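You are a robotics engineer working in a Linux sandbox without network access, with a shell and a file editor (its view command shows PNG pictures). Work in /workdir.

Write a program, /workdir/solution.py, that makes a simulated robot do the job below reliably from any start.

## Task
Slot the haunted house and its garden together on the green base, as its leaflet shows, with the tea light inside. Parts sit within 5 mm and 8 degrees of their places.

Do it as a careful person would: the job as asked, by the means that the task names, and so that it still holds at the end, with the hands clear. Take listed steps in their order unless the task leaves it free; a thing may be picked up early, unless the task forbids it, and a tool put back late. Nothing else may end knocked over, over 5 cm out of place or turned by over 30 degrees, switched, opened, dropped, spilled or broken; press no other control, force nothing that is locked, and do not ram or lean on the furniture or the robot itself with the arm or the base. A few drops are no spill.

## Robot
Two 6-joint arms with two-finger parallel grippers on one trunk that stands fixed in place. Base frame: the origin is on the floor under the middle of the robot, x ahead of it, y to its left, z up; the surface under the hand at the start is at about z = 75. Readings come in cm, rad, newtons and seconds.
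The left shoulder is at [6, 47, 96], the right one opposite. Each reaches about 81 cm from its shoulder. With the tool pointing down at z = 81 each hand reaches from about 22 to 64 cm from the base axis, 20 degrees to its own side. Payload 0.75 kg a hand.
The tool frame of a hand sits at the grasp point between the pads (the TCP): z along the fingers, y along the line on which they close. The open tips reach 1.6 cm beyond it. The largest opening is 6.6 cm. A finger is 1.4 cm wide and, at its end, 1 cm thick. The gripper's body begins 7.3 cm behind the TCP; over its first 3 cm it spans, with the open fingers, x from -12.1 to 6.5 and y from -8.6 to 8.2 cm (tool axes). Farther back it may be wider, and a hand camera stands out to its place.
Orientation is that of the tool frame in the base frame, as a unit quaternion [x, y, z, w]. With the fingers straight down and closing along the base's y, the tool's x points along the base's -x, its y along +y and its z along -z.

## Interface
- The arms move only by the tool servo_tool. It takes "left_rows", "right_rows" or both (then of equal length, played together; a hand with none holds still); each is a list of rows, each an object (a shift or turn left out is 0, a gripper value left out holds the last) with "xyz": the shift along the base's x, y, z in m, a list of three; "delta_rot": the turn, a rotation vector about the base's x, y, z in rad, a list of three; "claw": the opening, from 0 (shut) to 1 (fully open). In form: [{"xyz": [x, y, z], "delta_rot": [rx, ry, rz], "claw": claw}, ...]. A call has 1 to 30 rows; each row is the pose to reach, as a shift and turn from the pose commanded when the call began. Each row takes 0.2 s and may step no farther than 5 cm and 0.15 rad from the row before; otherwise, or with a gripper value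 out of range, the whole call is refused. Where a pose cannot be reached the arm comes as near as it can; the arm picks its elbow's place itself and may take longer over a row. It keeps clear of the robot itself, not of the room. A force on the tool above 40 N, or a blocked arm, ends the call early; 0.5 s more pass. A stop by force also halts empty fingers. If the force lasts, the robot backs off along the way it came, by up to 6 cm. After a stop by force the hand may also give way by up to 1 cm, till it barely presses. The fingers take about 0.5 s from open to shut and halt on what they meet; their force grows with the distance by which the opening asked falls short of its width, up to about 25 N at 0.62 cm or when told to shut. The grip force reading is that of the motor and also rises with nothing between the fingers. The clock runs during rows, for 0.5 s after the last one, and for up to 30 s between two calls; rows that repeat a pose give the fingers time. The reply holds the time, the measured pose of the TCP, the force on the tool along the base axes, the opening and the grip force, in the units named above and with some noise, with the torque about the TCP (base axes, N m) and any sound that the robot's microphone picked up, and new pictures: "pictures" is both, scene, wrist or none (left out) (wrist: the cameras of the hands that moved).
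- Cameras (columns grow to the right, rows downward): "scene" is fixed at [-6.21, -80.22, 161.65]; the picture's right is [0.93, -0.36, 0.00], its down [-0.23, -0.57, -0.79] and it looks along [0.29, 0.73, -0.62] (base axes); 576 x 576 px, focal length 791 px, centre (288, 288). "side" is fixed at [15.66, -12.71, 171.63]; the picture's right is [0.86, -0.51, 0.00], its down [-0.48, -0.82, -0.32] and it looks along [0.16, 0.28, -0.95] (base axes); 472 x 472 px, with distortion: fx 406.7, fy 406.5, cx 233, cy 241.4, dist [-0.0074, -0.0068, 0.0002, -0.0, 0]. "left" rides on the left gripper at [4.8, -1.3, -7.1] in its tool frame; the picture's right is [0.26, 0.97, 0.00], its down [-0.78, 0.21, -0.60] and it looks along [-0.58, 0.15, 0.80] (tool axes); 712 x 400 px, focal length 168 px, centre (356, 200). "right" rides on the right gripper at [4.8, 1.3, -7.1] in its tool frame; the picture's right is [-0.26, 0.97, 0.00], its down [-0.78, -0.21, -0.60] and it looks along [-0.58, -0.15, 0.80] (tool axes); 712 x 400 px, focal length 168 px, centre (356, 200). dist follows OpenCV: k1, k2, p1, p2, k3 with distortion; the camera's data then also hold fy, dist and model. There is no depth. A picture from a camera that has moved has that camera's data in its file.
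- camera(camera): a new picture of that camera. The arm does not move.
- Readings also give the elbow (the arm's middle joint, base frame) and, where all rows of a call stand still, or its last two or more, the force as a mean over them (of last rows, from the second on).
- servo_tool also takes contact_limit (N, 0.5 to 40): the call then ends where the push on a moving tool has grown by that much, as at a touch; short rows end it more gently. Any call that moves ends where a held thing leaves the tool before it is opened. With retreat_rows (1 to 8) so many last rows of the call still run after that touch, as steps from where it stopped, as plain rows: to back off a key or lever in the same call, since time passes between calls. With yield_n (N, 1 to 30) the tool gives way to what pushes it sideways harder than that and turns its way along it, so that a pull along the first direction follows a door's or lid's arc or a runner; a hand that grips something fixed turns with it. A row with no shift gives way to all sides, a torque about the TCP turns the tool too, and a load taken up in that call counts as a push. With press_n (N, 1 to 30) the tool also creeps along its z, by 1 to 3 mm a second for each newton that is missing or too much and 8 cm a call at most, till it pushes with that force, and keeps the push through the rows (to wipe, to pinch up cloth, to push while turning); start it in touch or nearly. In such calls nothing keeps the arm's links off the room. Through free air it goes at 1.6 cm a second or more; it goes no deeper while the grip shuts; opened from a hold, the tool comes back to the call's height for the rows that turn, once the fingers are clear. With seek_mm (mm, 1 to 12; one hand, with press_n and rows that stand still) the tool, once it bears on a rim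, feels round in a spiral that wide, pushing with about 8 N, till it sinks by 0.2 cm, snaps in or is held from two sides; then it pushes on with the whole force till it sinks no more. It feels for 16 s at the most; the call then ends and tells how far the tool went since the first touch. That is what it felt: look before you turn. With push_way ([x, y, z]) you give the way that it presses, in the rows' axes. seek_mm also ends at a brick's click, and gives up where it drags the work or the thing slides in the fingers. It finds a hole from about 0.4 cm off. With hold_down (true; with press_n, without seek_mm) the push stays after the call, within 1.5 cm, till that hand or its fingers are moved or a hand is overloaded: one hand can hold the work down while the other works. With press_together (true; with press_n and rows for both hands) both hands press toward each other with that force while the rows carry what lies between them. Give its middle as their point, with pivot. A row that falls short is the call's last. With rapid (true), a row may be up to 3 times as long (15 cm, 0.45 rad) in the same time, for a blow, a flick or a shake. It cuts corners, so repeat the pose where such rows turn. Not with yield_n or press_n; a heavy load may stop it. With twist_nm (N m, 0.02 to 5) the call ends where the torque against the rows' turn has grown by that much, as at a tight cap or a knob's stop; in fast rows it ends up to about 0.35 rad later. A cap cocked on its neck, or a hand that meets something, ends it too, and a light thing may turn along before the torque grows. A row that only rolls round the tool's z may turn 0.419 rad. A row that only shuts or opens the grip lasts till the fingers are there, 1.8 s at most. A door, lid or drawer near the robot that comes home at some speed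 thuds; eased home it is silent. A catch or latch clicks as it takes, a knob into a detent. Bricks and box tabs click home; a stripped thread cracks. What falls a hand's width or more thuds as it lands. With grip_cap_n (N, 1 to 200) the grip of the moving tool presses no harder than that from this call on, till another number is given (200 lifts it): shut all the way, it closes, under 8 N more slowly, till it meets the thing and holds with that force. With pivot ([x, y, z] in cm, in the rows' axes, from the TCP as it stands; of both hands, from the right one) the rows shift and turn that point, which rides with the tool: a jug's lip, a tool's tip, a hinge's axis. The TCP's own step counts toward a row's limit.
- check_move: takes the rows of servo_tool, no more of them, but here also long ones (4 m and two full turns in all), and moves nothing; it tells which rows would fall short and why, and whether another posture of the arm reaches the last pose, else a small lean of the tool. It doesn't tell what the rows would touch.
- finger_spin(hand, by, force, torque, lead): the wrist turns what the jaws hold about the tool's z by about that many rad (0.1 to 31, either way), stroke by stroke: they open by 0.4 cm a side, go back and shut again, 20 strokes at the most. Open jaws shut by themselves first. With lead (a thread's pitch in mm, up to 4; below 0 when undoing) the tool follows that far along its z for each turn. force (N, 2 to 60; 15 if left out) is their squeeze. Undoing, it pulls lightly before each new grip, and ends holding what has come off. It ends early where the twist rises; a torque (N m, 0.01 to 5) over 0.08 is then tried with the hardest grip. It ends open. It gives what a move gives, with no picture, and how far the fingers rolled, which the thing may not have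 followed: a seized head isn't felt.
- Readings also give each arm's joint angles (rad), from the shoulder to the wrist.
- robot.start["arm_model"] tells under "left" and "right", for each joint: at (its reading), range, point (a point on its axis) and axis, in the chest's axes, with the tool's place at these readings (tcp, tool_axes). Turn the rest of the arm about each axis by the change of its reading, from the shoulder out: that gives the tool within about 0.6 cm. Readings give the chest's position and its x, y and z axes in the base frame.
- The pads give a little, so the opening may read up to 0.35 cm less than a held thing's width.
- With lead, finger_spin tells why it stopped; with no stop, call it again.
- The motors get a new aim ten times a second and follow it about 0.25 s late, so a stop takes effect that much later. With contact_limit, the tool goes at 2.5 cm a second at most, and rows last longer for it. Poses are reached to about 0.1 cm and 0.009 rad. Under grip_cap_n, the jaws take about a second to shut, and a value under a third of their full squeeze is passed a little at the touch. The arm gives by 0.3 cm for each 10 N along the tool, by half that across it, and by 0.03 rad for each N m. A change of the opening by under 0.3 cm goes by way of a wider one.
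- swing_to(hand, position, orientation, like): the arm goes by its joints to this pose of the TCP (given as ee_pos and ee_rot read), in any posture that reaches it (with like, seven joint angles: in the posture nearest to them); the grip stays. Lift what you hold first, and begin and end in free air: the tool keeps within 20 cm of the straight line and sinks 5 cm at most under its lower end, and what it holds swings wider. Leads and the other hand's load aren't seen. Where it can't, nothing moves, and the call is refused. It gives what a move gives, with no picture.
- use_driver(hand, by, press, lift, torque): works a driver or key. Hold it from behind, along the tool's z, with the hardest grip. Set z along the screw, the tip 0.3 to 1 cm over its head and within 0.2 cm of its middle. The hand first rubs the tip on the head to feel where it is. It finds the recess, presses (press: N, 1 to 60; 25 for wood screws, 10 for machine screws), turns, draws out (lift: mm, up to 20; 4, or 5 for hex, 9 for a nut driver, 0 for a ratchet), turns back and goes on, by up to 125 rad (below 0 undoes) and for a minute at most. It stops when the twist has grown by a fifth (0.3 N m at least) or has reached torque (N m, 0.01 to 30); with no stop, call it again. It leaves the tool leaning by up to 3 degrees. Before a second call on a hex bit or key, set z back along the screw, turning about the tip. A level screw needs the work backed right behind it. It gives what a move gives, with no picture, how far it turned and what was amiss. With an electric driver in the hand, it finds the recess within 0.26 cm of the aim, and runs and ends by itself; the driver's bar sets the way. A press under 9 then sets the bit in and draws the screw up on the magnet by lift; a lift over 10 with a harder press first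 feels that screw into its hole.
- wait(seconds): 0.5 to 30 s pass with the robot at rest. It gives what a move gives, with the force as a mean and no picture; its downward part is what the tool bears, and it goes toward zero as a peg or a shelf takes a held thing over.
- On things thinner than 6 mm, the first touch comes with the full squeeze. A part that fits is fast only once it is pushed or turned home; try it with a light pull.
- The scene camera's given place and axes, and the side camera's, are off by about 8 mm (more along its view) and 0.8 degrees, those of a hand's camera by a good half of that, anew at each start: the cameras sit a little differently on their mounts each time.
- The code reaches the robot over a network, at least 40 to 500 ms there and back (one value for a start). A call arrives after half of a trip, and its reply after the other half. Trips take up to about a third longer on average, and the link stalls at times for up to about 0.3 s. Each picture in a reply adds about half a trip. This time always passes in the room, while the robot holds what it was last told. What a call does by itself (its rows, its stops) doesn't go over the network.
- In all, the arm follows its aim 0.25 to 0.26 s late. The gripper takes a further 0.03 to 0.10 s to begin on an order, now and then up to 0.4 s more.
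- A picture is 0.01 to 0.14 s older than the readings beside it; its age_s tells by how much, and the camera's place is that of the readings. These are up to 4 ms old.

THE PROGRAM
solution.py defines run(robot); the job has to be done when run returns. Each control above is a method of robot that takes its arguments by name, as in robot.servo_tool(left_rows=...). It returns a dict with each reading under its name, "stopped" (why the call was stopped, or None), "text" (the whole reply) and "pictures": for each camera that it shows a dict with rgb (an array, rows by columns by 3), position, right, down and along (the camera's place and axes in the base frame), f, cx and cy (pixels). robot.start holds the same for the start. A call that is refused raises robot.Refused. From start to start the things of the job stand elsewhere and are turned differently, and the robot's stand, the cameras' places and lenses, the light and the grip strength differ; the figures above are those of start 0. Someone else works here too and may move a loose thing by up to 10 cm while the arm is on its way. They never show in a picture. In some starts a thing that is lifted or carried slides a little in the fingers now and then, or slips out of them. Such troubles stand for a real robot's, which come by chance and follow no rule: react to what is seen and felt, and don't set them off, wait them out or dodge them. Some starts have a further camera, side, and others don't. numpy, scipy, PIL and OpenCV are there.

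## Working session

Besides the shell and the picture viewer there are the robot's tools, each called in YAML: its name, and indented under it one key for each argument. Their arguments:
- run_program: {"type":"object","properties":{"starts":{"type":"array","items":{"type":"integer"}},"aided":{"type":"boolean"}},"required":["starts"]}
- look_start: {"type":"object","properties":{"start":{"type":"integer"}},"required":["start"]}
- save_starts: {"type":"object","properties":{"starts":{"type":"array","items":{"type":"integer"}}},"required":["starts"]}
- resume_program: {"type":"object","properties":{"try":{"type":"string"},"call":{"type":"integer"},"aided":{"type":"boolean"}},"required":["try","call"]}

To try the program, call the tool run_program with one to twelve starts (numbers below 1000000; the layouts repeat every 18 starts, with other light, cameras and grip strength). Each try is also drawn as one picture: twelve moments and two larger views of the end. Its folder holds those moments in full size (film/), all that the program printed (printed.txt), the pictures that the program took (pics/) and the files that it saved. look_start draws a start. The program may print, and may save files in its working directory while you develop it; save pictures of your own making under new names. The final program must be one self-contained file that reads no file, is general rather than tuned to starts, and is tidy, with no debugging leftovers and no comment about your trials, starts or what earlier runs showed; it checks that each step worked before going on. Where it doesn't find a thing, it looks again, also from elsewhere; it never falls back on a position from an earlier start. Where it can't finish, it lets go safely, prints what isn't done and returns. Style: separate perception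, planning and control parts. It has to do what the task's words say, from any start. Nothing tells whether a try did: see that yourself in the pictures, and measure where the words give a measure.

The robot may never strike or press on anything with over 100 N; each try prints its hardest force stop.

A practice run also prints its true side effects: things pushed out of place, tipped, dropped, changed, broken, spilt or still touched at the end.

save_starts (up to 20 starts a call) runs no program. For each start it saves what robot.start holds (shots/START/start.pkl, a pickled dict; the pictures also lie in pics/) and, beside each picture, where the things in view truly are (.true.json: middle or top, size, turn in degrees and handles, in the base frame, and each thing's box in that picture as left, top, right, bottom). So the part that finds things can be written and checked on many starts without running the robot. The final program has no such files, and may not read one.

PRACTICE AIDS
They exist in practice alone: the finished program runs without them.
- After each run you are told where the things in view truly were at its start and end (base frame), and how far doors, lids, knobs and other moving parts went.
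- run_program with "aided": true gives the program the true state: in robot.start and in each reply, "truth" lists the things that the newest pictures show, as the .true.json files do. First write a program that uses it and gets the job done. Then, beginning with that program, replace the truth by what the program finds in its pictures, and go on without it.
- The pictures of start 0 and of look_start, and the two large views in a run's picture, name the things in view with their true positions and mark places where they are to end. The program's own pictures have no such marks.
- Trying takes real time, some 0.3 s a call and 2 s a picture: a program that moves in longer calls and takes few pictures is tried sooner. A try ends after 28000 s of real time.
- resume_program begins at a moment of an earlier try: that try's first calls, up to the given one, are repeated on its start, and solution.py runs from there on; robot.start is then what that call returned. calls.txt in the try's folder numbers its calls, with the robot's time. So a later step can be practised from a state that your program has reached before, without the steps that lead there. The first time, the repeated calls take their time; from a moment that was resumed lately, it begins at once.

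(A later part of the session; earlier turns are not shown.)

```bash
cd /workdir && cat dev/src/m2*.py | sed -n 420,730p
```

```text
    def __bool__(self):
        return bool(self.amount >= 6 and self.share >= 0.42 + 1.2 / self.amount)

    @property
    def clear(self):
        return bool(self) and self.share > CLEAR


def pooled(sightings):
    amount = sum(sighting.amount for sighting in sightings)
    return Sighting(amount, sum(sighting.amount * sighting.share for sighting in sightings) / (amount + 1e-9))


def track(world, view, name):
    """Fits a thing's edges to a view; where they fit, the world learns from it."""
    rows = world.relative_rows(name, eye(view.side), view)
    prior = rows @ world.cov @ rows.T + 1e-12 * np.eye(6)
    gain = world.cov @ rows.T @ np.linalg.inv(prior)
    twist, trial, sighting = np.zeros(6), world, Sighting()
    for attempt in range(5):
        edges = visible_edges(trial, view, name)
        if edges.weight.sum() < 4:
            return Sighting(edges.weight.sum())
        doubt = np.percentile(np.sqrt(((edges.rows @ prior) * edges.rows).sum(1)), 80)
        reach = int(np.clip(2.5 * doubt / (1 + attempt) + 2, 3, 22))
        places, fits = edge_candidates(view, edges, reach)
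        explore = int(min(25 * doubt, 120)) if doubt > 0.8 and attempt < 2 else 0
        fitted, information, match, _ = fit_twist(
            edges, places + (edges.rows @ twist)[:, None], fits, prior, twist, explore)
        shift, twist = np.abs(edges.rows @ (fitted - twist)).mean(), fitted
        sighting = Sighting(edges.weight.sum(), match @ edges.weight / edges.weight.sum())
        if shift < 0.45:
            break
        trial = world.copy()
        trial.nudge(gain @ twist)
    if sighting:
        world.absorb(rows, twist, information @ np.linalg.inv(np.eye(6) + MODEL_ERROR @ information))
    return sighting


def track_best(world, views, name, trials, enough):
    """Fits a thing in each (handicap, world) of `trials` till it fits well enough, and adopts the best."""
    results = []
    for handicap, trial in trials:
        sightings = [track(trial, view, name) for view in views]
        results.append((any(sightings), pooled(sightings).share - handicap, trial, sightings))
        if any(sightings) and pooled(sightings).share > enough:
            break
    seen, _, trial, sightings = max(results, key=lambda result: result[:2])
    if seen:
        world.adopt(trial)
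    return sightings


def fit_mount(world, views):
    """Finds how a hand's camera sits, from views of its fingers at several gaps. Returns whether it did."""
    side, trials = views[0].side, []
    for shift in itertools.product((0, -0.45, 0.45), (0, -0.45, 0.45), (0, -0.8, 0.8, -1.6, 1.6)):
        trial = world.copy()
        trial.put(eye(side), side, CAMERA_MOUNT[side] @ pose(*shift), MOUNT_ERROR)
        trials.append((0.0, trial))
    return pooled(track_best(world, views, side, trials, 0.82)).clear


def track_base(world, views):
    """Fits the base, which is loose and may have been pushed a little."""
    pushed = world.copy()
    pushed.loosen("base", spread((0.5, 0.5, 0.01), (0.02, 0.02, 1.5)))
    return track_best(world, views, "base", ((0.0, world.copy()), (0.08, pushed)), 0.72)


def pinch_frame(world, name):
    """The tool's axes at the finger tips, in the frame of a held part."""
    return inverse(world.local[name]) @ pose(*TIP)


def measure_grip(world, views, name):
    """Finds how a part sits in the fingers, where it may have slid or turned. Returns whether it was seen."""
    pinch, trials = pinch_frame(world, name), []
    across = 2.0 if SHAPES[name].round or edgewise(name, pinch) else 0.3
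    for turn, slack in ((0, 1), (0, 3), (-20, 3), (20, 3), (-40, 3), (40, 3)):
        trial = world.copy()
        trial.local[name] = pose(*TIP, pitch=turn) @ pose(*-TIP) @ world.local[name]
        trial.loosen(name, slack * spread((0.2, 0.01, 0.2), (across, 3, across)), pinch)
        trials.append((0.04 * (slack - 1), trial))
    return any(track_best(world, views, name, trials, CLEAR))


BOARDS = ("base", "wall rack", "garden rack")
BENCH = np.array([(17.0, -40.0), (72.0, 52.0)])
COLOUR_SPREAD = np.array([0.34, 0.11, 0.12])


def ground(world, spots):
    """The height of the table, or of the board on it, at these places."""
    spots = np.c_[np.atleast_2d(spots)[:, :2], np.zeros(len(np.atleast_2d(spots)))]
    height = np.full(len(spots), TABLE_Z)
    for name in BOARDS:
        if name in world.local:
            local = apply(inverse(world.frame(name)), spots)[:, :2]
            height[(np.abs(local) < SHAPES[name].corners.max(0)[:2]).all(1)] = TABLE_Z + BOARD
    return height


def bedded(world, shape, frame):
    """The pose to which a shape settles from about this one, where it may lie across a board's edge."""
    for _ in range(2):
        points = apply(frame, shape.points[::2])
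        middle = points.mean(0)
        rise, along_x, along_y = linprog(
            [1, 0, 0], -np.c_[np.ones(len(points)), (points - middle)[:, :2]], points[:, 2] - ground(world, points),
            bounds=[(None, None), (-0.3, 0.3), (-0.3, 0.3)]).x
        frame = from_twist([*middle + rise * UP, along_y, -along_x, 0]) @ moved(frame, -middle)
    return frame


class Evidence:
    """How much better than by chance, or by the known things, a material explains each pixel."""

    def __init__(self, world, view):
        self.view, self.maps = view, {}
        self.camera = world.frame(eye(view.side), view)
        self.tones = tone(cv2.GaussianBlur(view.rgb, (0, 0), 0.7))
        cells = np.clip((self.tones - [2.4, -1.6, -1.6]) / COLOUR_SPREAD, 0, 31.9).astype(int)
        counts = np.bincount((cells @ [1024, 32, 1]).ravel(), minlength=32 ** 3).reshape(32, 32, 32)
        density = gaussian_filter(counts / counts.sum(), 0.8)[tuple(np.moveaxis(cells, -1, 0))]
        pixels = np.stack(np.meshgrid(*(np.arange(0, size, 2) + 0.5 for size in view.size)), -1)
        _, material, rise, depth = (
            found.reshape(pixels.shape[:2]).repeat(2, 0).repeat(2, 1)
            for found in render(view, self.camera, world.scene(view), pixels.reshape(-1, 2), 1))
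        self.depth = cv2.erode(depth.astype(np.float32), np.ones((3, 3)))
        expected, explained = tone(shaded(material, rise)), 0
        for shift in ((0, 0), (3, 0), (-3, 0), (0, 3), (0, -3)):
            known = np.roll(material != OPEN, shift, (0, 1))
            explained = np.maximum(explained, known * self._density(np.roll(expected, shift, (0, 1))))
        self.chance = density + explained + 2e-4 + 0.01 * (material == PAPER)

    def _density(self, expected):
        return np.exp(-0.5 * (((self.tones - expected) / COLOUR_SPREAD) ** 2).sum(-1)) / 15.7

    def map(self, material, rise):
        if (material, rise) not in self.maps:
            density = self._density(tone(shaded(material, np.array(rise))))
            self.maps[material, rise] = np.log(0.2 + np.minimum(0.8 * density / self.chance, 12))
        return self.maps[material, rise]

    def weigh(self, skin, rest, shifts, floor=-np.inf):
        """The evidence for a surface in this pose at each of these shifts, and its visible area."""
        points, normals = apply(rest, skin[:, :3]), skin[:, 3:6] @ rest[:3, :3].T
        result = np.zeros((2, len(shifts)))
        looks = np.where(normals[:, 2] > -0.8, 3 * skin[:, 6] + np.round(2 * np.maximum(normals[:, 2], 0)), -1)
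        for look in np.unique(looks[looks >= 0]).astype(int):
            chosen = looks == look
            rays = (points[chosen] + (shifts - self.camera[:3, 3])[:, None]).astype(np.float32)
            seen = rays @ self.camera[:3, :3].astype(np.float32)
            pixels = self.view.project(seen)
            column, row = np.moveaxis(np.clip(pixels + 0.5, 0, self.view.size - 1).astype(int), -1, 0)
            weight = np.maximum(-(unit(rays) * normals[chosen]).sum(2), 0) * skin[chosen, 7]
            weight *= self.view.holds(pixels) & (seen[..., 2] > 2) & (seen[..., 2] < self.depth[row, column] + 0.8)
            evidence = np.maximum(self.map(look // 3, look % 3 / 2)[row, column], floor)
            result += (weight * evidence).sum(1), weight.sum(1)
        return result

    def of(self, world, name, skin):
        """The evidence for a thing where another world has it, and its visible area."""
        self.camera = world.frame(eye(self.view.side), self.view)
        return self.weigh(skin, world.frame(name), np.zeros((1, 3)))[:, 0]


def contents(world, name):
    """The parts that stand in a board, or that come in it, with their places."""
    if name in world.local:
        return {part: world.local[part] for part in world.things() if world.parent[part] == name}
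    return {plate: place for plate, (rack, place) in RACKED.items() if rack == name}


def full_skin(name, riders):
    """The surface of a thing together with that of its contents."""
    skins = [SHAPES[name].skin]
    for part, place in riders.items():
        skin = SHAPES[part].skin[::4]
        skins.append(np.c_[apply(place, skin[:, :3]), skin[:, 3:6] @ place[:3, :3].T, skin[:, 6], 12 * skin[:, 7]])
    return np.concatenate(skins)


def thinned(skin, count):
    return skin[np.random.default_rng(0).permutation(len(skin))[:count]]


def likely_poses(world, evidences, name, skin, bounds, decoys, most=5):
    """The poses on the bench, within these bounds, in which a thing best explains the colours."""
    shape, found = SHAPES[name], []
    pitch = np.clip(shape.radius / 12, 0.3, 1.0)
    spots = np.stack(np.meshgrid(*(np.arange(low, high, pitch) for low, high in bounds.T)), -1).reshape(-1, 2)
    spots = np.c_[spots, np.full(len(spots), TABLE_Z) if name in BOARDS else ground(world, spots)]
    rough = sum(evidence.weigh(thinned(skin, 50), resting(shape, shape.rests[0], yaw), spots[::2], 0)[0]
                for evidence in evidences for yaw in ((0,) if shape.round else (0, 90)))
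    near = np.zeros(len(spots), bool)
    for decoy in decoys:
        rough[np.linalg.norm((spots[::2] - decoy)[:, :2], axis=1) < 3] = -1
    for _ in range(4):
        distance = np.linalg.norm(spots - spots[::2][rough.argmax()], axis=1)
        near |= distance < 0.25 * shape.radius + 1.5 * pitch
        rough[distance[::2] < 0.5 * shape.radius + 1] = -1
    skin = thinned(skin, 220)
    for tip in shape.rests:
        for yaw in np.arange(0, 360 if tip or not shape.round else 1, 20 if shape.round else 8):
            rest = resting(shape, tip, yaw)
            total = sum(evidence.weigh(skin, rest, spots[near])[0] for evidence in evidences)
            found += [(total[k], moved(rest, spots[near][k])) for k in np.argsort(-total)[:8]]
    if shape.kind in ("plate", "roof"):
        around = np.array(list(itertools.product(np.arange(-1.5, 1.6, 0.5), np.arange(-1.5, 1.6, 0.5), [0])))
        for _, frame in sorted(found, key=lambda entry: -entry[0])[:120:3]:
            if np.ptp(ground(world, apply(frame, shape.corners))):
                frame = bedded(world, shape, frame)
                total = sum(evidence.weigh(skin, frame, around)[0] for evidence in evidences)
                found.append((total.max(), bedded(world, shape, moved(frame, around[total.argmax()]))))
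    kept = []
    for total, frame in sorted(found, key=lambda entry: -entry[0]):
        if len(kept) < most and total > 0 and all(
                mismatch(shape, frame, other) > 0.4 * shape.radius for other in kept):
            kept.append(frame)
    return kept


def mismatch(shape, first, second):
    """How far two poses of a shape are apart at most, apart from its symmetry."""
    points = shape.corners * [0, 0, 1] if shape.round else shape.corners
    return min(np.linalg.norm(apply(first @ pose(yaw=yaw), points) - apply(second, points), axis=1).max()
               for yaw in ((0,) if shape.kind == "fixture" else (0, 180)))


def lay(world, name, frame, shift=0.3, turn=5.0):
    """Enters a thing as lying at about this pose."""
    shape = SHAPES[name]
    centre = pose(*apply(frame, shape.centre))
    steady = shape.kind not in ("pumpkin", "plate") and angle_between(frame[:3, 2], UP) < 1.5
    wobble = 0.08 if steady else 4.0 if shape.round else 2.5
    doubt = spread((shift, shift, 0.02 + 0.03 * wobble), (wobble, wobble, turn))
    world.put(name, None, frame, doubt, inverse(frame) @ centre)


def overlaps(world, name, decoys):
    """Whether a thing lies where another of its kind does, or a decoy."""
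    twins = [world.centre(thing) for thing in world.things() if thing != name and SHAPES[thing] is SHAPES[name]]
    return any(np.linalg.norm(spot - world.centre(name)) < 2 for spot in [*twins, *decoys])


def rolled(world, name):
    """All the poses in which a round thing may lie at its spot, which its outline hardly tells apart."""
    shape, centre = SHAPES[name], world.centre(name)
    spot = np.r_[centre[:2], ground(world, centre)]
    return [moved(resting(shape, tip, yaw), spot) for tip in shape.rests for yaw in range(0, 360 if tip else 1, 24)]


@dataclass
class Fit:
    """A world with a thing entered in it, the share of its edges that show and what its colours say."""

    world: World
    share: float
    colour: float


def find(world, views, name, around=None, guesses=(), least=0.45, decoys=()):
    """Searches views for a thing and enters it if it is there.

    It is sought lying on the bench, near `around` or anywhere, and at each (parent, pose) of `guesses`,
    but not at the spots of `decoys`. The `least` share of its edges has to show, and more where its
    colours speak less for it.
    """
    def fitted(candidates):
        for parent, local in candidates:
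            trial = blank.copy()
            if parent is None:
                lay(trial, name, local, np.clip(shape.radius / 16, 0.3, 1.0), 12 if shape.round else 4)
            else:
                trial.put(name, parent, local, spread(0.25, 3))
            for part, place in riders.items():
                trial.put(part, name, place, IN_SLOT)
            sightings = [track(trial, view, name) for view in views]
            amount = pooled(sightings).amount
            matched = sum(sighting.amount * sighting.share for sighting in sightings if sighting)
            total, area = sum(evidence.of(trial, name, skin) for evidence in evidences)
            needed = max(least, 0.68 - 0.5 * total / (area + 1e-9))
            if matched > max(needed * amount, 4 * shape.radius) and total > -0.4 * area:
                if not overlaps(trial, name, decoys):
                    yield Fit(trial, matched / amount, total + 0.4 * area)

    shape, riders, blank = SHAPES[name], contents(world, name), world.copy()
    for thing in (name, *riders):
        blank.forget(thing)
    bounds = BENCH if around is None else np.clip(around[:2] + [[-13], [13]], *BENCH)
    skin, evidences = full_skin(name, riders), [Evidence(blank, view) for view in views]
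    lying = [(None, frame) for frame in likely_poses(blank, evidences, name, skin, bounds, decoys)]
    best = max(fitted([*guesses, *lying]), key=lambda fit: fit.colour * fit.share ** 2, default=None)
    if best and shape.kind == "pumpkin" and best.world.parent[name] is None:
        others = fitted((None, frame) for frame in rolled(best.world, name))
        best = max([best, *others], key=lambda fit: fit.share + 0.04 * (fit is best))
    if best:
        world.adopt(best.world)
    return best is not None
```

```bash
cd /workdir && cat dev/src/m1*.py
```

```text
# ==================================================================================================
# Models of the kit and of the hands
# ==================================================================================================

TABLE_Z = 75.0
SIDES = ("left", "right")

# OPEN stands for whatever the models don't cover, HIDDEN for the robot's own bulk.
(OPEN, HIDDEN, FINGER, GREEN, SAND, SLOT, BURNT, RECESS, PINE, OAK, DOWEL, PURPLE, YELLOW, MOON, ORANGE,
 BARK, BLACK, GREY, WHITE, SLATE, FLAME, STEM, PAPER) = range(23)
COLOURS = np.array([
    (170, 165, 160), (70, 64, 58), (80, 72, 64), (150, 175, 96), (235, 212, 160), (42, 32, 22),
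    (95, 65, 45), (84, 63, 49), (235, 192, 140), (190, 150, 102), (160, 128, 90), (145, 86, 134),
    (260, 196, 82), (290, 250, 112), (240, 122, 55), (145, 97, 63), (75, 62, 55), (152, 140, 130),
    (255, 235, 216), (70, 62, 58), (300, 240, 150), (120, 115, 45), (270, 250, 232)], np.float32)

PLY = 0.3
BOARD = 1.5
TAB_DEPTH = 1.0
MOUTH = 0.57
PLATE_AXES = np.array([[0, 0, 1, 0], [1, 0, 0, 0], [0, 1, 0, 0], [0, 0, 0, 1]], float)


@dataclass
class Hold:
    """A place on a part for the finger tips, what they span there and how much it is shunned."""

    y: float
    z: float
    width: float = PLY
    cost: float = 0.0


@dataclass
class Shape:
    """What a thing looks like and how it may be held.

    A plate stands in its own y-z plane with its shoulders at z = 0. `pinches` are the holds for
    fingers that close along x, and `waists` those on the edges of a plate that has fallen flat.
    `foot` is the half width and the lowest z of what goes into a slot. `rests` are the ways in which
    it may lie on a level surface, as the turn about its y in degrees.
    """

    solids: list
    kind: str = "fixture"
    pinches: tuple = ()
    waists: tuple = ()
    foot: tuple = (0.0, 0.0)
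    rests: tuple = (0,)

    @property
    def round(self):
        return self.kind in ("light", "pumpkin")

    def __post_init__(self):
        self.corners = np.concatenate([solid.corners for solid in self.solids])
        self.centre = (self.corners.min(0) + self.corners.max(0)) / 2
        points = np.concatenate([solid.edge_point for solid in self.solids] +
                                [solid.surface(0.5)[0] for solid in self.solids] + [self.corners])
        self.points = points[np.unique(np.round(points / 0.3), axis=0, return_index=True)[1]]
        self.radius = np.linalg.norm(self.corners - self.centre, axis=1).max()

    def skin(self):
        """Samples of the surface as rows of point, normal, material and area; rare colours count more."""
        pitch, rows = self.radius / (5 if self.round else 11), []
        for solid in self.solids:
            points, faces = solid.surface(pitch, 0.02)
            rows.append(np.c_[points, solid.normal[faces], solid.material[faces],
                              np.full(len(faces), pitch ** 2)])
        rows = np.concatenate(rows)
        for material in np.unique(rows[:, 6]):
            rows[rows[:, 6] == material, 7] /= max(np.mean(rows[:, 6] == material), 0.03) ** 0.35
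        return rows[rows[:, 6] != OPEN]


def resting(shape, tip, yaw=0.0):
    """The pose of a shape, tipped over by so many degrees, with its centre over the origin."""
    turn = pose(yaw=yaw, pitch=tip)
    x, y, _ = apply(turn, shape.centre)
    return moved(turn, [-x, -y, -apply(turn, shape.corners)[:, 2].min()])


def mirrored(*pieces):
    """The whole outline from the pieces of its right half, which run from bottom to top."""
    half = np.concatenate([np.asarray(piece, float).reshape(-1, 2) for piece in pieces])
    return np.r_[half, (half * [-1, 1])[::-1][half[::-1, 0] > 1e-6]]


def tab(half_width, middle=0.0):
    """The outline of a chamfered tab; of one in the middle, only the right half."""
    right = np.array([(half_width - 0.15, -TAB_DEPTH), (half_width, -0.75), (half_width, 0)])
    return np.r_[right[::-1] * [-1, 1], right] + [middle, 0] if middle else right


def window(middle, half_width, bottom, top):
    return np.r_[[(middle - half_width, bottom), (middle + half_width, bottom)],
                 arc(middle, top - half_width, half_width, 0, 180, 7)]


def plywood(outline, paint, decals=(), frame=np.eye(4)):
    """A plate cut from plywood, painted alike on both faces and burnt at the edges."""
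    both = [(level(loop, PLY / 2), colour) for loop, colour in decals]
    both += [(level(loop, -PLY / 2)[::-1], colour) for loop, colour in decals]
    return loft([level(outline, z) for z in (-PLY / 2, PLY / 2)], BURNT, paint, both,
                frame @ PLATE_AXES, convex=False)


def plate(outline, paint, decals, pinches, waists=()):
    """A flat part, with the (y, z) of its pinches, the best first, and the (z, width) of its waists."""
    lowest = outline[:, 1].min()
    foot = np.abs(outline[outline[:, 1] < lowest + 0.5, 0]).max(), lowest
    return Shape([plywood(outline, paint, decals)], "plate",
                 tuple(Hold(y, z, PLY, 0.7 * rank) for rank, (y, z) in enumerate(pinches)),
                 tuple(Hold(0, z, width) for z, width in waists), foot, (90, 0))


def plates():
    """The flat parts of the kit."""
    gable = [(5.2, 0), (5.2, 6.2), (4.42, 6.83), (4.19, 6.3), (4.19, 3.1), (3.81, 3.1), (3.81, 6.3),
             (3.58, 6.85), (3.58, 7.51), (0, 10.4)]
    gable_pinches = ((0, 8.2), (1.6, 7.2), (-1.6, 7.2))
    pickets = [[(y + 0.35, 2.1), (y + 0.35, 2.55), (y, 3.0), (y - 0.35, 2.55), (y - 0.35, 2.1)]
               for y in (3.85, 2.75, 1.65, 0.55)]
    both = (-1, 1)
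    return {
        "rear wall": plate(
            mirrored(tab(2.2), gable), PURPLE,
            [(window(1.72 * s, 0.82, 2.58, 5.4), YELLOW) for s in both],
            gable_pinches),
        "door wall": plate(
            mirrored(tab(0.8, 2.4), gable), PURPLE,
            [(window(2.52 * s, 0.62, 2.16, 4.62), YELLOW) for s in both] +
            [(window(0, 1.12, 0.04, 4.05), ORANGE), (arc(0, 7.0, 1.12), YELLOW)],
            gable_pinches),
        "side wall": plate(
            mirrored([(2.78, 0), (3.01, 0.55), (3.01, 3.1), (3.39, 3.1), (3.39, 0.55), (3.62, 0),
                      (4.4, 0), (4.4, 6.6)]), PURPLE,
            [(window(1.1 * s, 0.68, 2.17, 5.05), YELLOW) for s in both], ((0, 4.7),)),
        "fence": plate(
            mirrored(tab(2.8), [(4.2, 0)], *pickets), WHITE,
            [(rectangle(1.1 * k - 0.2, 1.1 * k + 0.2, 0.75, 1.6), OPEN) for k in range(-3, 4)],
            ((0, 1.2), (2.2, 1.7), (-2.2, 1.7))),
        "moon": plate(
            mirrored(tab(1.0), [(1.5, 0), (0.38, 0.8)], arc(0, 8.8, 2.31, -80.5, 90, 14)), MOON,
            [(mirrored([(1.48, 0), (0.38, 0.8)]), BLACK), (rectangle(-0.38, 0.38, 0.8, 6.5), BLACK)],
            ((0, 8.6),), ((8.8, 4.6), (5.2, 0.76), (3.2, 0.76))),
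        "forked tree": plate(
            mirrored(tab(1.2), [(1.7, 0), (0.85, 0.8), (0.8, 4.42), (2.0, 6.3), (3.05, 7.25),
                                (2.8, 7.6), (2.1, 7.0), (2.03, 8.25), (2.8, 9.25), (2.55, 9.5),
                                (1.97, 8.95), (1.87, 9.8), (1.32, 9.8), (1.6, 6.85), (0.45, 5.15),
                                (0.19, 4.8), (0.19, 2.2)]), BARK, [],
            ((0, 3.4), (1.75, 6.3), (-1.75, 6.3)), ((3.5, 1.6), (2.2, 1.65))),
        "tall tree": plate(
            mirrored([(0.19, 2.2), (0.19, 0.55), (0.42, 0), (1.7, 0), (0.84, 0.85), (0.7, 5.58),
                      (2.45, 6.7), (2.9, 8.8), (2.38, 8.92), (2.03, 7.05), (0.52, 6.08),
                      (0.1, 10.8)]), BARK, [],
            ((0, 7.4), (0, 9.0), (2.2, 6.8), (-2.2, 6.8)), ((4.6, 1.45), (3.3, 1.55))),
        "ghost": plate(
            mirrored(tab(1.4), [(2.0, 0), (1.6, 2.22), (2.2, 3.2)], arc(0, 4.2, 1.41, -23, 90, 7)),
            WHITE, [(arc(0, 3.5, 0.3, count=8), BLACK)] +
            [(arc(0.5 * s, 4.45, 0.24, count=8), BLACK) for s in both], ((0, 3.6),), ((4.3, 2.8), (2.1, 3.3))),
        "gate": plate(
            mirrored(tab(1.64), [(2.2, 0)], arc(0, 2.4, 2.21, 0, 90, 7)), ORANGE,
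            [(rectangle(0.7 * k - 0.12, 0.7 * k + 0.12, 0.6, top), BLACK)
             for k, top in zip(range(-2, 3), (3.15, 3.65, 3.8, 3.65, 3.15))],
            ((0, 2.9), (0, 3.3)), ((2.0, 4.4),)),
        "gravestone": plate(
            mirrored(tab(0.8), [(1.4, 0)], arc(0, 2.4, 1.41, 0, 90, 6)), GREY,
            [(rectangle(-0.15, 0.15, 1.15, 3.0), BLACK), (rectangle(-0.7, 0.7, 2.15, 2.45), BLACK)],
            ((0, 2.0),), ((2.0, 2.8),)),
        "bat": plate(
            mirrored([(0.19, 0.78), (0.19, 0.35), (0.38, 0), (0.62, 0), (0.68, 1.3), (1.3, 1.68),
                      (1.9, 1.45), (2.25, 2.0), (2.9, 2.02), (2.45, 3.27), (1.5, 3.0), (0.6, 2.48),
                      (0.5, 3.2), (0.2, 2.8)]), BLACK, [],
            ((0, 2.05), (1.25, 1.6), (-1.25, 1.6)), ((0.75, 1.3),)),
    }


RIDGE = 0.386
CREST = 1.8
EAVES = 4.89


def roof():
    """Two slabs, a keel and a notched crest. The ridge runs along y, with the origin under it."""
    slabs = [loft([level([(0, 0), (6.05, -EAVES), (6.24, -4.656), (0, RIDGE)], z) for z in (-4.6, 4.6)],
                  SLATE, BURNT, frame=pose(yaw=yaw) @ PLATE_AXES) for yaw in (90, -90)]
    keel = loft([level(rectangle(-0.85, 0.85, -y, y), z) for y, z in ((2.4, -1.75), (2.95, -0.7))], DOWEL)
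    crest = plywood(mirrored([(3.2, -0.1), (3.2, CREST), (0.42, CREST), (0.19, CREST - 0.55),
                              (0.19, CREST - 1.0)]), ORANGE, frame=pose(z=RIDGE))
    return Shape(slabs + [keel, crest], "roof", (Hold(0, RIDGE + 0.35),))


def tea_light():
    """Where the fingers find no room beside its body, they take it by its plastic flame."""
    return Shape([lathe([(1.88, 0), (1.88, 1.68)], WHITE, 24),
                  lathe([(0.25, 1.95), (0.42, 2.55), (0.3, 3.15), (0.06, 3.8)], FLAME, 8)],
                 "light", (Hold(0, 1.3, 3.8), Hold(0, 1.6, 3.8, 1.0), Hold(0, 2.65, 0.8, 2.5)), rests=(0, 90, 132))


PEG = 0.8


def pumpkin():
    """The origin is where the peg leaves the body."""
    return Shape([lathe([(0.5, 0), (1.15, 0.3), (1.38, 0.95), (1.32, 1.5), (1.02, 2.05)], ORANGE),
                  lathe([(0.16, -PEG), (0.29, -0.6), (0.29, 0.02)], OAK, 8),
                  lathe([(0.2, 2.03), (0.17, 2.8)], STEM, 8)],
                 "pumpkin", (Hold(0, 1.1, 2.76),), foot=(0.29, -PEG), rests=(0, 48, 110))


def board(half_x, half_y, paint, sides, decals):
    """A slab with its origin in the middle of its top."""
    outline = rectangle(-half_x, half_x, -half_y, half_y)
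    return Shape([loft([level(outline, z) for z in (-BOARD, 0)], sides, paint,
                       [(level(loop, 0), colour) for loop, colour in decals])])


def slot_marks(slots, width):
    """The dark openings of slots, each given as (x, y, half the length of the tab that it takes)."""
    lip = width / 2 - 0.12
    return [(rectangle(x - width / 2, x + width / 2, y - half - lip, y + half + lip), SLOT)
            for x, y, half in slots]


SLOTS = {
    "base": ((6.4, -10.3, 1.0), (6.2, 0, 2.2), (4.3, 10, 1.2), (1.0, -10.3, 1.4), (-0.2, 2.4, 0.8),
             (-0.2, -2.4, 0.8), (-2.8, 10, 0.8), (-7.4, 7.8, 2.8), (-7.4, -7.8, 2.8), (-7.4, 0, 1.64)),
    "wall rack": ((10.5, 0, 2.2), (6.3, 2.4, 0.8), (6.3, -2.4, 0.8), (2.1, 0, 4.4), (-2.1, 0, 4.4),
                  (-6.3, 0, 2.8), (-10.5, 0, 2.8)),
    "garden rack": ((8.8, 0, 1.0), (4.6, 4.2, 1.2), (4.6, -4.4, 1.7), (0.4, 4.2, 1.64), (0.4, -4.0, 1.4),
                    (-3.8, 4.2, 0.8), (-3.8, -3.8, 0.68)),
}
HOLES = {"base": ((-3.9, 4.2), (-3.9, -5.2)), "wall rack": (), "garden rack": ((-8.6, 3.0), (-8.6, -3.0))}
RECESS_DEPTH = 0.4
LEAFLET_LEAN = 31.0


def fixtures():
    holes = {name: [(arc(x, y, 0.46 if name == "base" else 0.34, count=10), SLOT) for x, y in spots]
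             for name, spots in HOLES.items()}
    path = [([(-8.95, -1.9), (-0.33, -0.97), (-0.33, 0.97), (-8.95, 1.9)], SAND)]
    recess = [(arc(3, 0, 2.03, count=24), RECESS)]
    return {
        "base": board(8.97, 13.47, GREEN, SLOT,
                      path + recess + holes["base"] + slot_marks(SLOTS["base"], MOUTH)),
        "wall rack": board(12.55, 6.0, OAK, DOWEL, slot_marks(SLOTS["wall rack"], 0.36)),
        "garden rack": board(10.8, 8.0, PINE, DOWEL,
                             holes["garden rack"] + slot_marks(SLOTS["garden rack"], 0.36)),
        "leaflet": Shape([box(0, 0.3, -21.4, 21.4, 0, 31.2, PAPER, pose(pitch=LEAFLET_LEAN))]),
    }


def kit():
    """The shape of every thing by its name."""
    shapes = {**fixtures(), **plates(), "roof": roof(), "tea light": tea_light(), "pumpkin": pumpkin()}
    for name in ("side wall", "fence", "pumpkin"):
        shapes["first " + name] = shapes["second " + name] = shapes.pop(name)
    return shapes


SHAPES = kit()


def tipped(frame):
    """Whether a part in this pose has fallen over."""
    return angle_between(frame[:3, 2], UP) > 45


def edgewise(name, grip):
    """Whether a grip, the tool's pose in a part's frame, is one on the edges of a plate."""
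    return SHAPES[name].kind == "plate" and abs(grip[1, 1]) > 0.7


# The rack in which each plate comes, and its place there.
RACKED = {
    "rear wall": ("wall rack", pose(10.5, 0)),
    "door wall": ("wall rack", pose(6.3, 0)),
    "first side wall": ("wall rack", pose(2.1, 0, -TAB_DEPTH)),
    "second side wall": ("wall rack", pose(-2.1, 0, -TAB_DEPTH)),
    "first fence": ("wall rack", pose(-6.3, 0)),
    "second fence": ("wall rack", pose(-10.5, 0)),
    "moon": ("garden rack", pose(8.8, 0)),
    "forked tree": ("garden rack", pose(4.6, 4.2)),
    "tall tree": ("garden rack", pose(4.6, -4.4, -TAB_DEPTH)),
    "gate": ("garden rack", pose(0.4, 4.2)),
    "ghost": ("garden rack", pose(0.4, -4.0)),
    "gravestone": ("garden rack", pose(-3.8, 4.2)),
    "bat": ("garden rack", pose(-3.8, -3.8, -0.9)),
}

# The steps of the leaflet: each part with its place on the base, whose x points to its rear.
STEPS = {
    "tea light": pose(3, 0, -RECESS_DEPTH),
    "door wall": pose(-0.2, 0),
    "rear wall": pose(6.2, 0),
    "first side wall": pose(3, -4, yaw=90),
    "second side wall": pose(3, 4, yaw=90),
    "roof": pose(3, 0, 10.4, yaw=90),
    "bat": pose(3, 0, 10.4 + RIDGE + CREST - 1.78),
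    "forked tree": pose(4.3, 10),
    "tall tree": pose(4.3, 10, yaw=90),
    "gravestone": pose(-2.8, 10),
    "ghost": pose(1.0, -10.3),
    "moon": pose(6.4, -10.3),
    "first pumpkin": pose(-3.9, 4.2),
    "second pumpkin": pose(-3.9, -5.2),
    "gate": pose(-7.4, 0),
    "first fence": pose(-7.4, -7.8),
    "second fence": pose(-7.4, 7.8),
}

# The parts that are set on another part, and those that have to wait for another one.
SUPPORT = {"bat": "roof", "tall tree": "forked tree"}
NEEDS = {**dict(zip(list(STEPS)[1:7], STEPS)), **SUPPORT}

# The heights over its place at which a part enters what guides it, if not the length of a tab.
ENTRIES = {"tea light": (RECESS_DEPTH,), "first side wall": (6.85, 3.75), "second side wall": (6.85, 3.75),
           "roof": (1.8,), "bat": (1.78,), "tall tree": (5.3, 2.95),
           "first pumpkin": (PEG,), "second pumpkin": (PEG,)}

# The hand, in its tool frame. A finger is given by rows of z, its two x and its inner and outer y.
MAX_GAP = 6.6
TIP = np.array([0.35, 0.0, 1.63])
FINGER_TIP = ((-1.5, -1.233, 1.47, 0.3, 1.5), (1.63, -0.138, 0.837, 0.0, 0.194))
FINGER_NECK = ((-5.5, -2.8, 3.3, 0.1, 2.75), (-1.5, -1.28, 1.55, 0.25, 1.56))
FINGER_ROOT = ((-7.3, -2.4, 2.6, 0.2, 2.9), (-5.5, -2.8, 3.3, 0.1, 2.75))


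def finger(rows, sign, material):
    return loft([level(rectangle(x0, x1, sign * y0, sign * y1), z) for z, x0, x1, y0, y1 in rows], material)


FINGERS = {sign: (finger(FINGER_TIP, sign, FINGER), finger(FINGER_NECK, sign, HIDDEN),
                  finger(FINGER_ROOT, sign, HIDDEN)) for sign in (-1, 1)}
PALM = (box(-3.6, 3.6, -8.4, 8.4, -10.9, -7.3, HIDDEN),
        box(-12.1, -3.6, -4.5, 4.5, -15.0, -9.5, HIDDEN),
        box(-3.6, 3.6, -3.6, 3.6, -23.0, -10.9, HIDDEN))
CAMERA_HOUSING = {"left": box(3.0, 6.5, -3.2, 0.2, -9.8, -6.9, HIDDEN),
                  "right": box(3.0, 6.5, -0.2, 3.2, -9.8, -6.9, HIDDEN)}
CAMERA_MOUNT = {"left": from_twist([4.8, -1.3, -7.1, -0.5440, -0.4188, 1.2640]),
                "right": from_twist([4.8, 1.3, -7.1, -0.4489, -0.5823, 1.7595])}
FOREARM = box(-3.5, 3.5, -3.5, 3.5, -3.0, 33.0, HIDDEN)
STAND = box(-20.0, 17.7, -62.0, 62.0, 60.0, 83.7, OPEN)
ARM_FOOT = (lathe([(10.0, -13.0), (10.0, -7.6), (5.3, -3.4)], HIDDEN), lathe([(5.5, -8.0), (5.0, 4.0)], HIDDEN))


def finger_solids(gap):
    """The pieces of both fingers with their poses in the tool frame."""
    return [(solid, pose(y=sign * gap / 2)) for sign in (-1, 1) for solid in FINGERS[sign]]


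def hand_solids(side, gap):
    return finger_solids(gap) + [(solid, np.eye(4)) for solid in (*PALM, CAMERA_HOUSING[side])]


class Chain:
    """The kinematics of one arm, whose last three axes meet in the wrist."""

    JOINTS = [0, 1, 3, 4, 5, 6]

    def __init__(self, model, chest):
        self.home = np.array(model["at"])[self.JOINTS]
        self.limits = np.array(model["range"])[self.JOINTS]
        self.point = np.array(model["point"])[self.JOINTS] + chest
        self.axis = unit(np.array(model["axis"])[self.JOINTS])
        self.tool = pose(*(np.array(model["tcp"]) + chest))
        self.tool[:3, :3] = Rotation.from_matrix(np.array(model["tool_axes"]).T).as_matrix()
        self.shoulder, self.elbow, self.wrist = self.point[[1, 2, 4]]

    def links(self, joints):
        """How far each link has moved from its pose in the model."""
        motion, result = np.eye(4), []
        for axis, point, angle in zip(self.axis, self.point, joints - self.home):
            turn = from_twist(np.r_[0, 0, 0, axis * angle])
            turn[:3, 3] = point - turn[:3, :3] @ point
            motion = motion @ turn
            result.append(motion)
        return result

    def forward(self, joints):
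        return self.links(joints)[-1] @ self.tool

    def twists(self, joints):
        """The twist of the tool, about the base's origin, for a turn of each joint."""
        links = np.array(self.links(joints))
        axes = np.einsum("jab,jb->ja", links[:, :3, :3], self.axis)
        points = np.einsum("jab,jb->ja", links[:, :3, :3], self.point) + links[:, :3, 3]
        return np.r_[np.cross(points, axes).T, axes.T]

    def swung(self, joints, height):
        """The joints after the shoulder alone has raised the tool by this height."""
        shoulder = self.twists(joints)[:, 1]
        rise = (shoulder[:3] + np.cross(shoulder[3:], self.forward(joints)[:3, 3]))[2]
        return joints + np.eye(6)[1] * height / rise

    def forearm(self, joints):
        """A frame at the elbow whose z points to the wrist."""
        along = unit(self.wrist - self.elbow)
        frame = pose(*self.elbow)
        frame[:3, :3] = np.c_[self.axis[2], np.cross(along, self.axis[2]), along]
        return self.links(joints)[2] @ frame

    def _turn_onto(self, joint, start, end):
        axis = self.axis[joint]
        return np.arctan2(axis @ skew(start) @ end, start @ end - (axis @ start) * (axis @ end))

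    def _turn(self, joint, angle):
        return cv2.Rodrigues(self.axis[joint] * angle)[0]

    def _wrapped(self, joint, change):
        return (self.home[joint] + change + np.pi) % (2 * np.pi) - np.pi

    def solve(self, tool):
        """The joints for a tool pose, elbow up and wrist bent down; None where it is too far."""
        motion = tool @ inverse(self.tool)
        reach = apply(motion, self.wrist) - self.shoulder
        upper, lower = self.elbow - self.shoulder, self.wrist - self.elbow
        cosine = (reach @ reach - upper @ upper - lower @ lower) / (
            2 * np.linalg.norm(upper) * np.linalg.norm(lower))
        if abs(cosine) >= 1:
            return None
        waist = self._turn_onto(0, skew(self.axis[1]) @ UP, reach)
        elbow = np.arccos(cosine) - self._turn_onto(2, upper, lower)
        turn = self._turn(0, waist)
        lift = self._turn_onto(1, upper + self._turn(2, elbow) @ lower, turn.T @ reach)
        rest = (turn @ self._turn(1, lift) @ self._turn(2, elbow)).T @ motion[:3, :3]
        aim = rest @ self.axis[5]
        pitch = np.arccos(np.clip(aim @ self.axis[3], -1, 1)) - self.home[4]
        roll = self._turn_onto(3, self._turn(4, pitch) @ self.axis[5], aim)
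        rest = (self._turn(3, roll) @ self._turn(4, pitch)).T @ rest
        spin = self._turn_onto(5, self.axis[4], rest @ self.axis[4])
        changes = waist, lift, elbow, roll, pitch, spin
        return np.array([self._wrapped(joint, change) for joint, change in enumerate(changes)])
```

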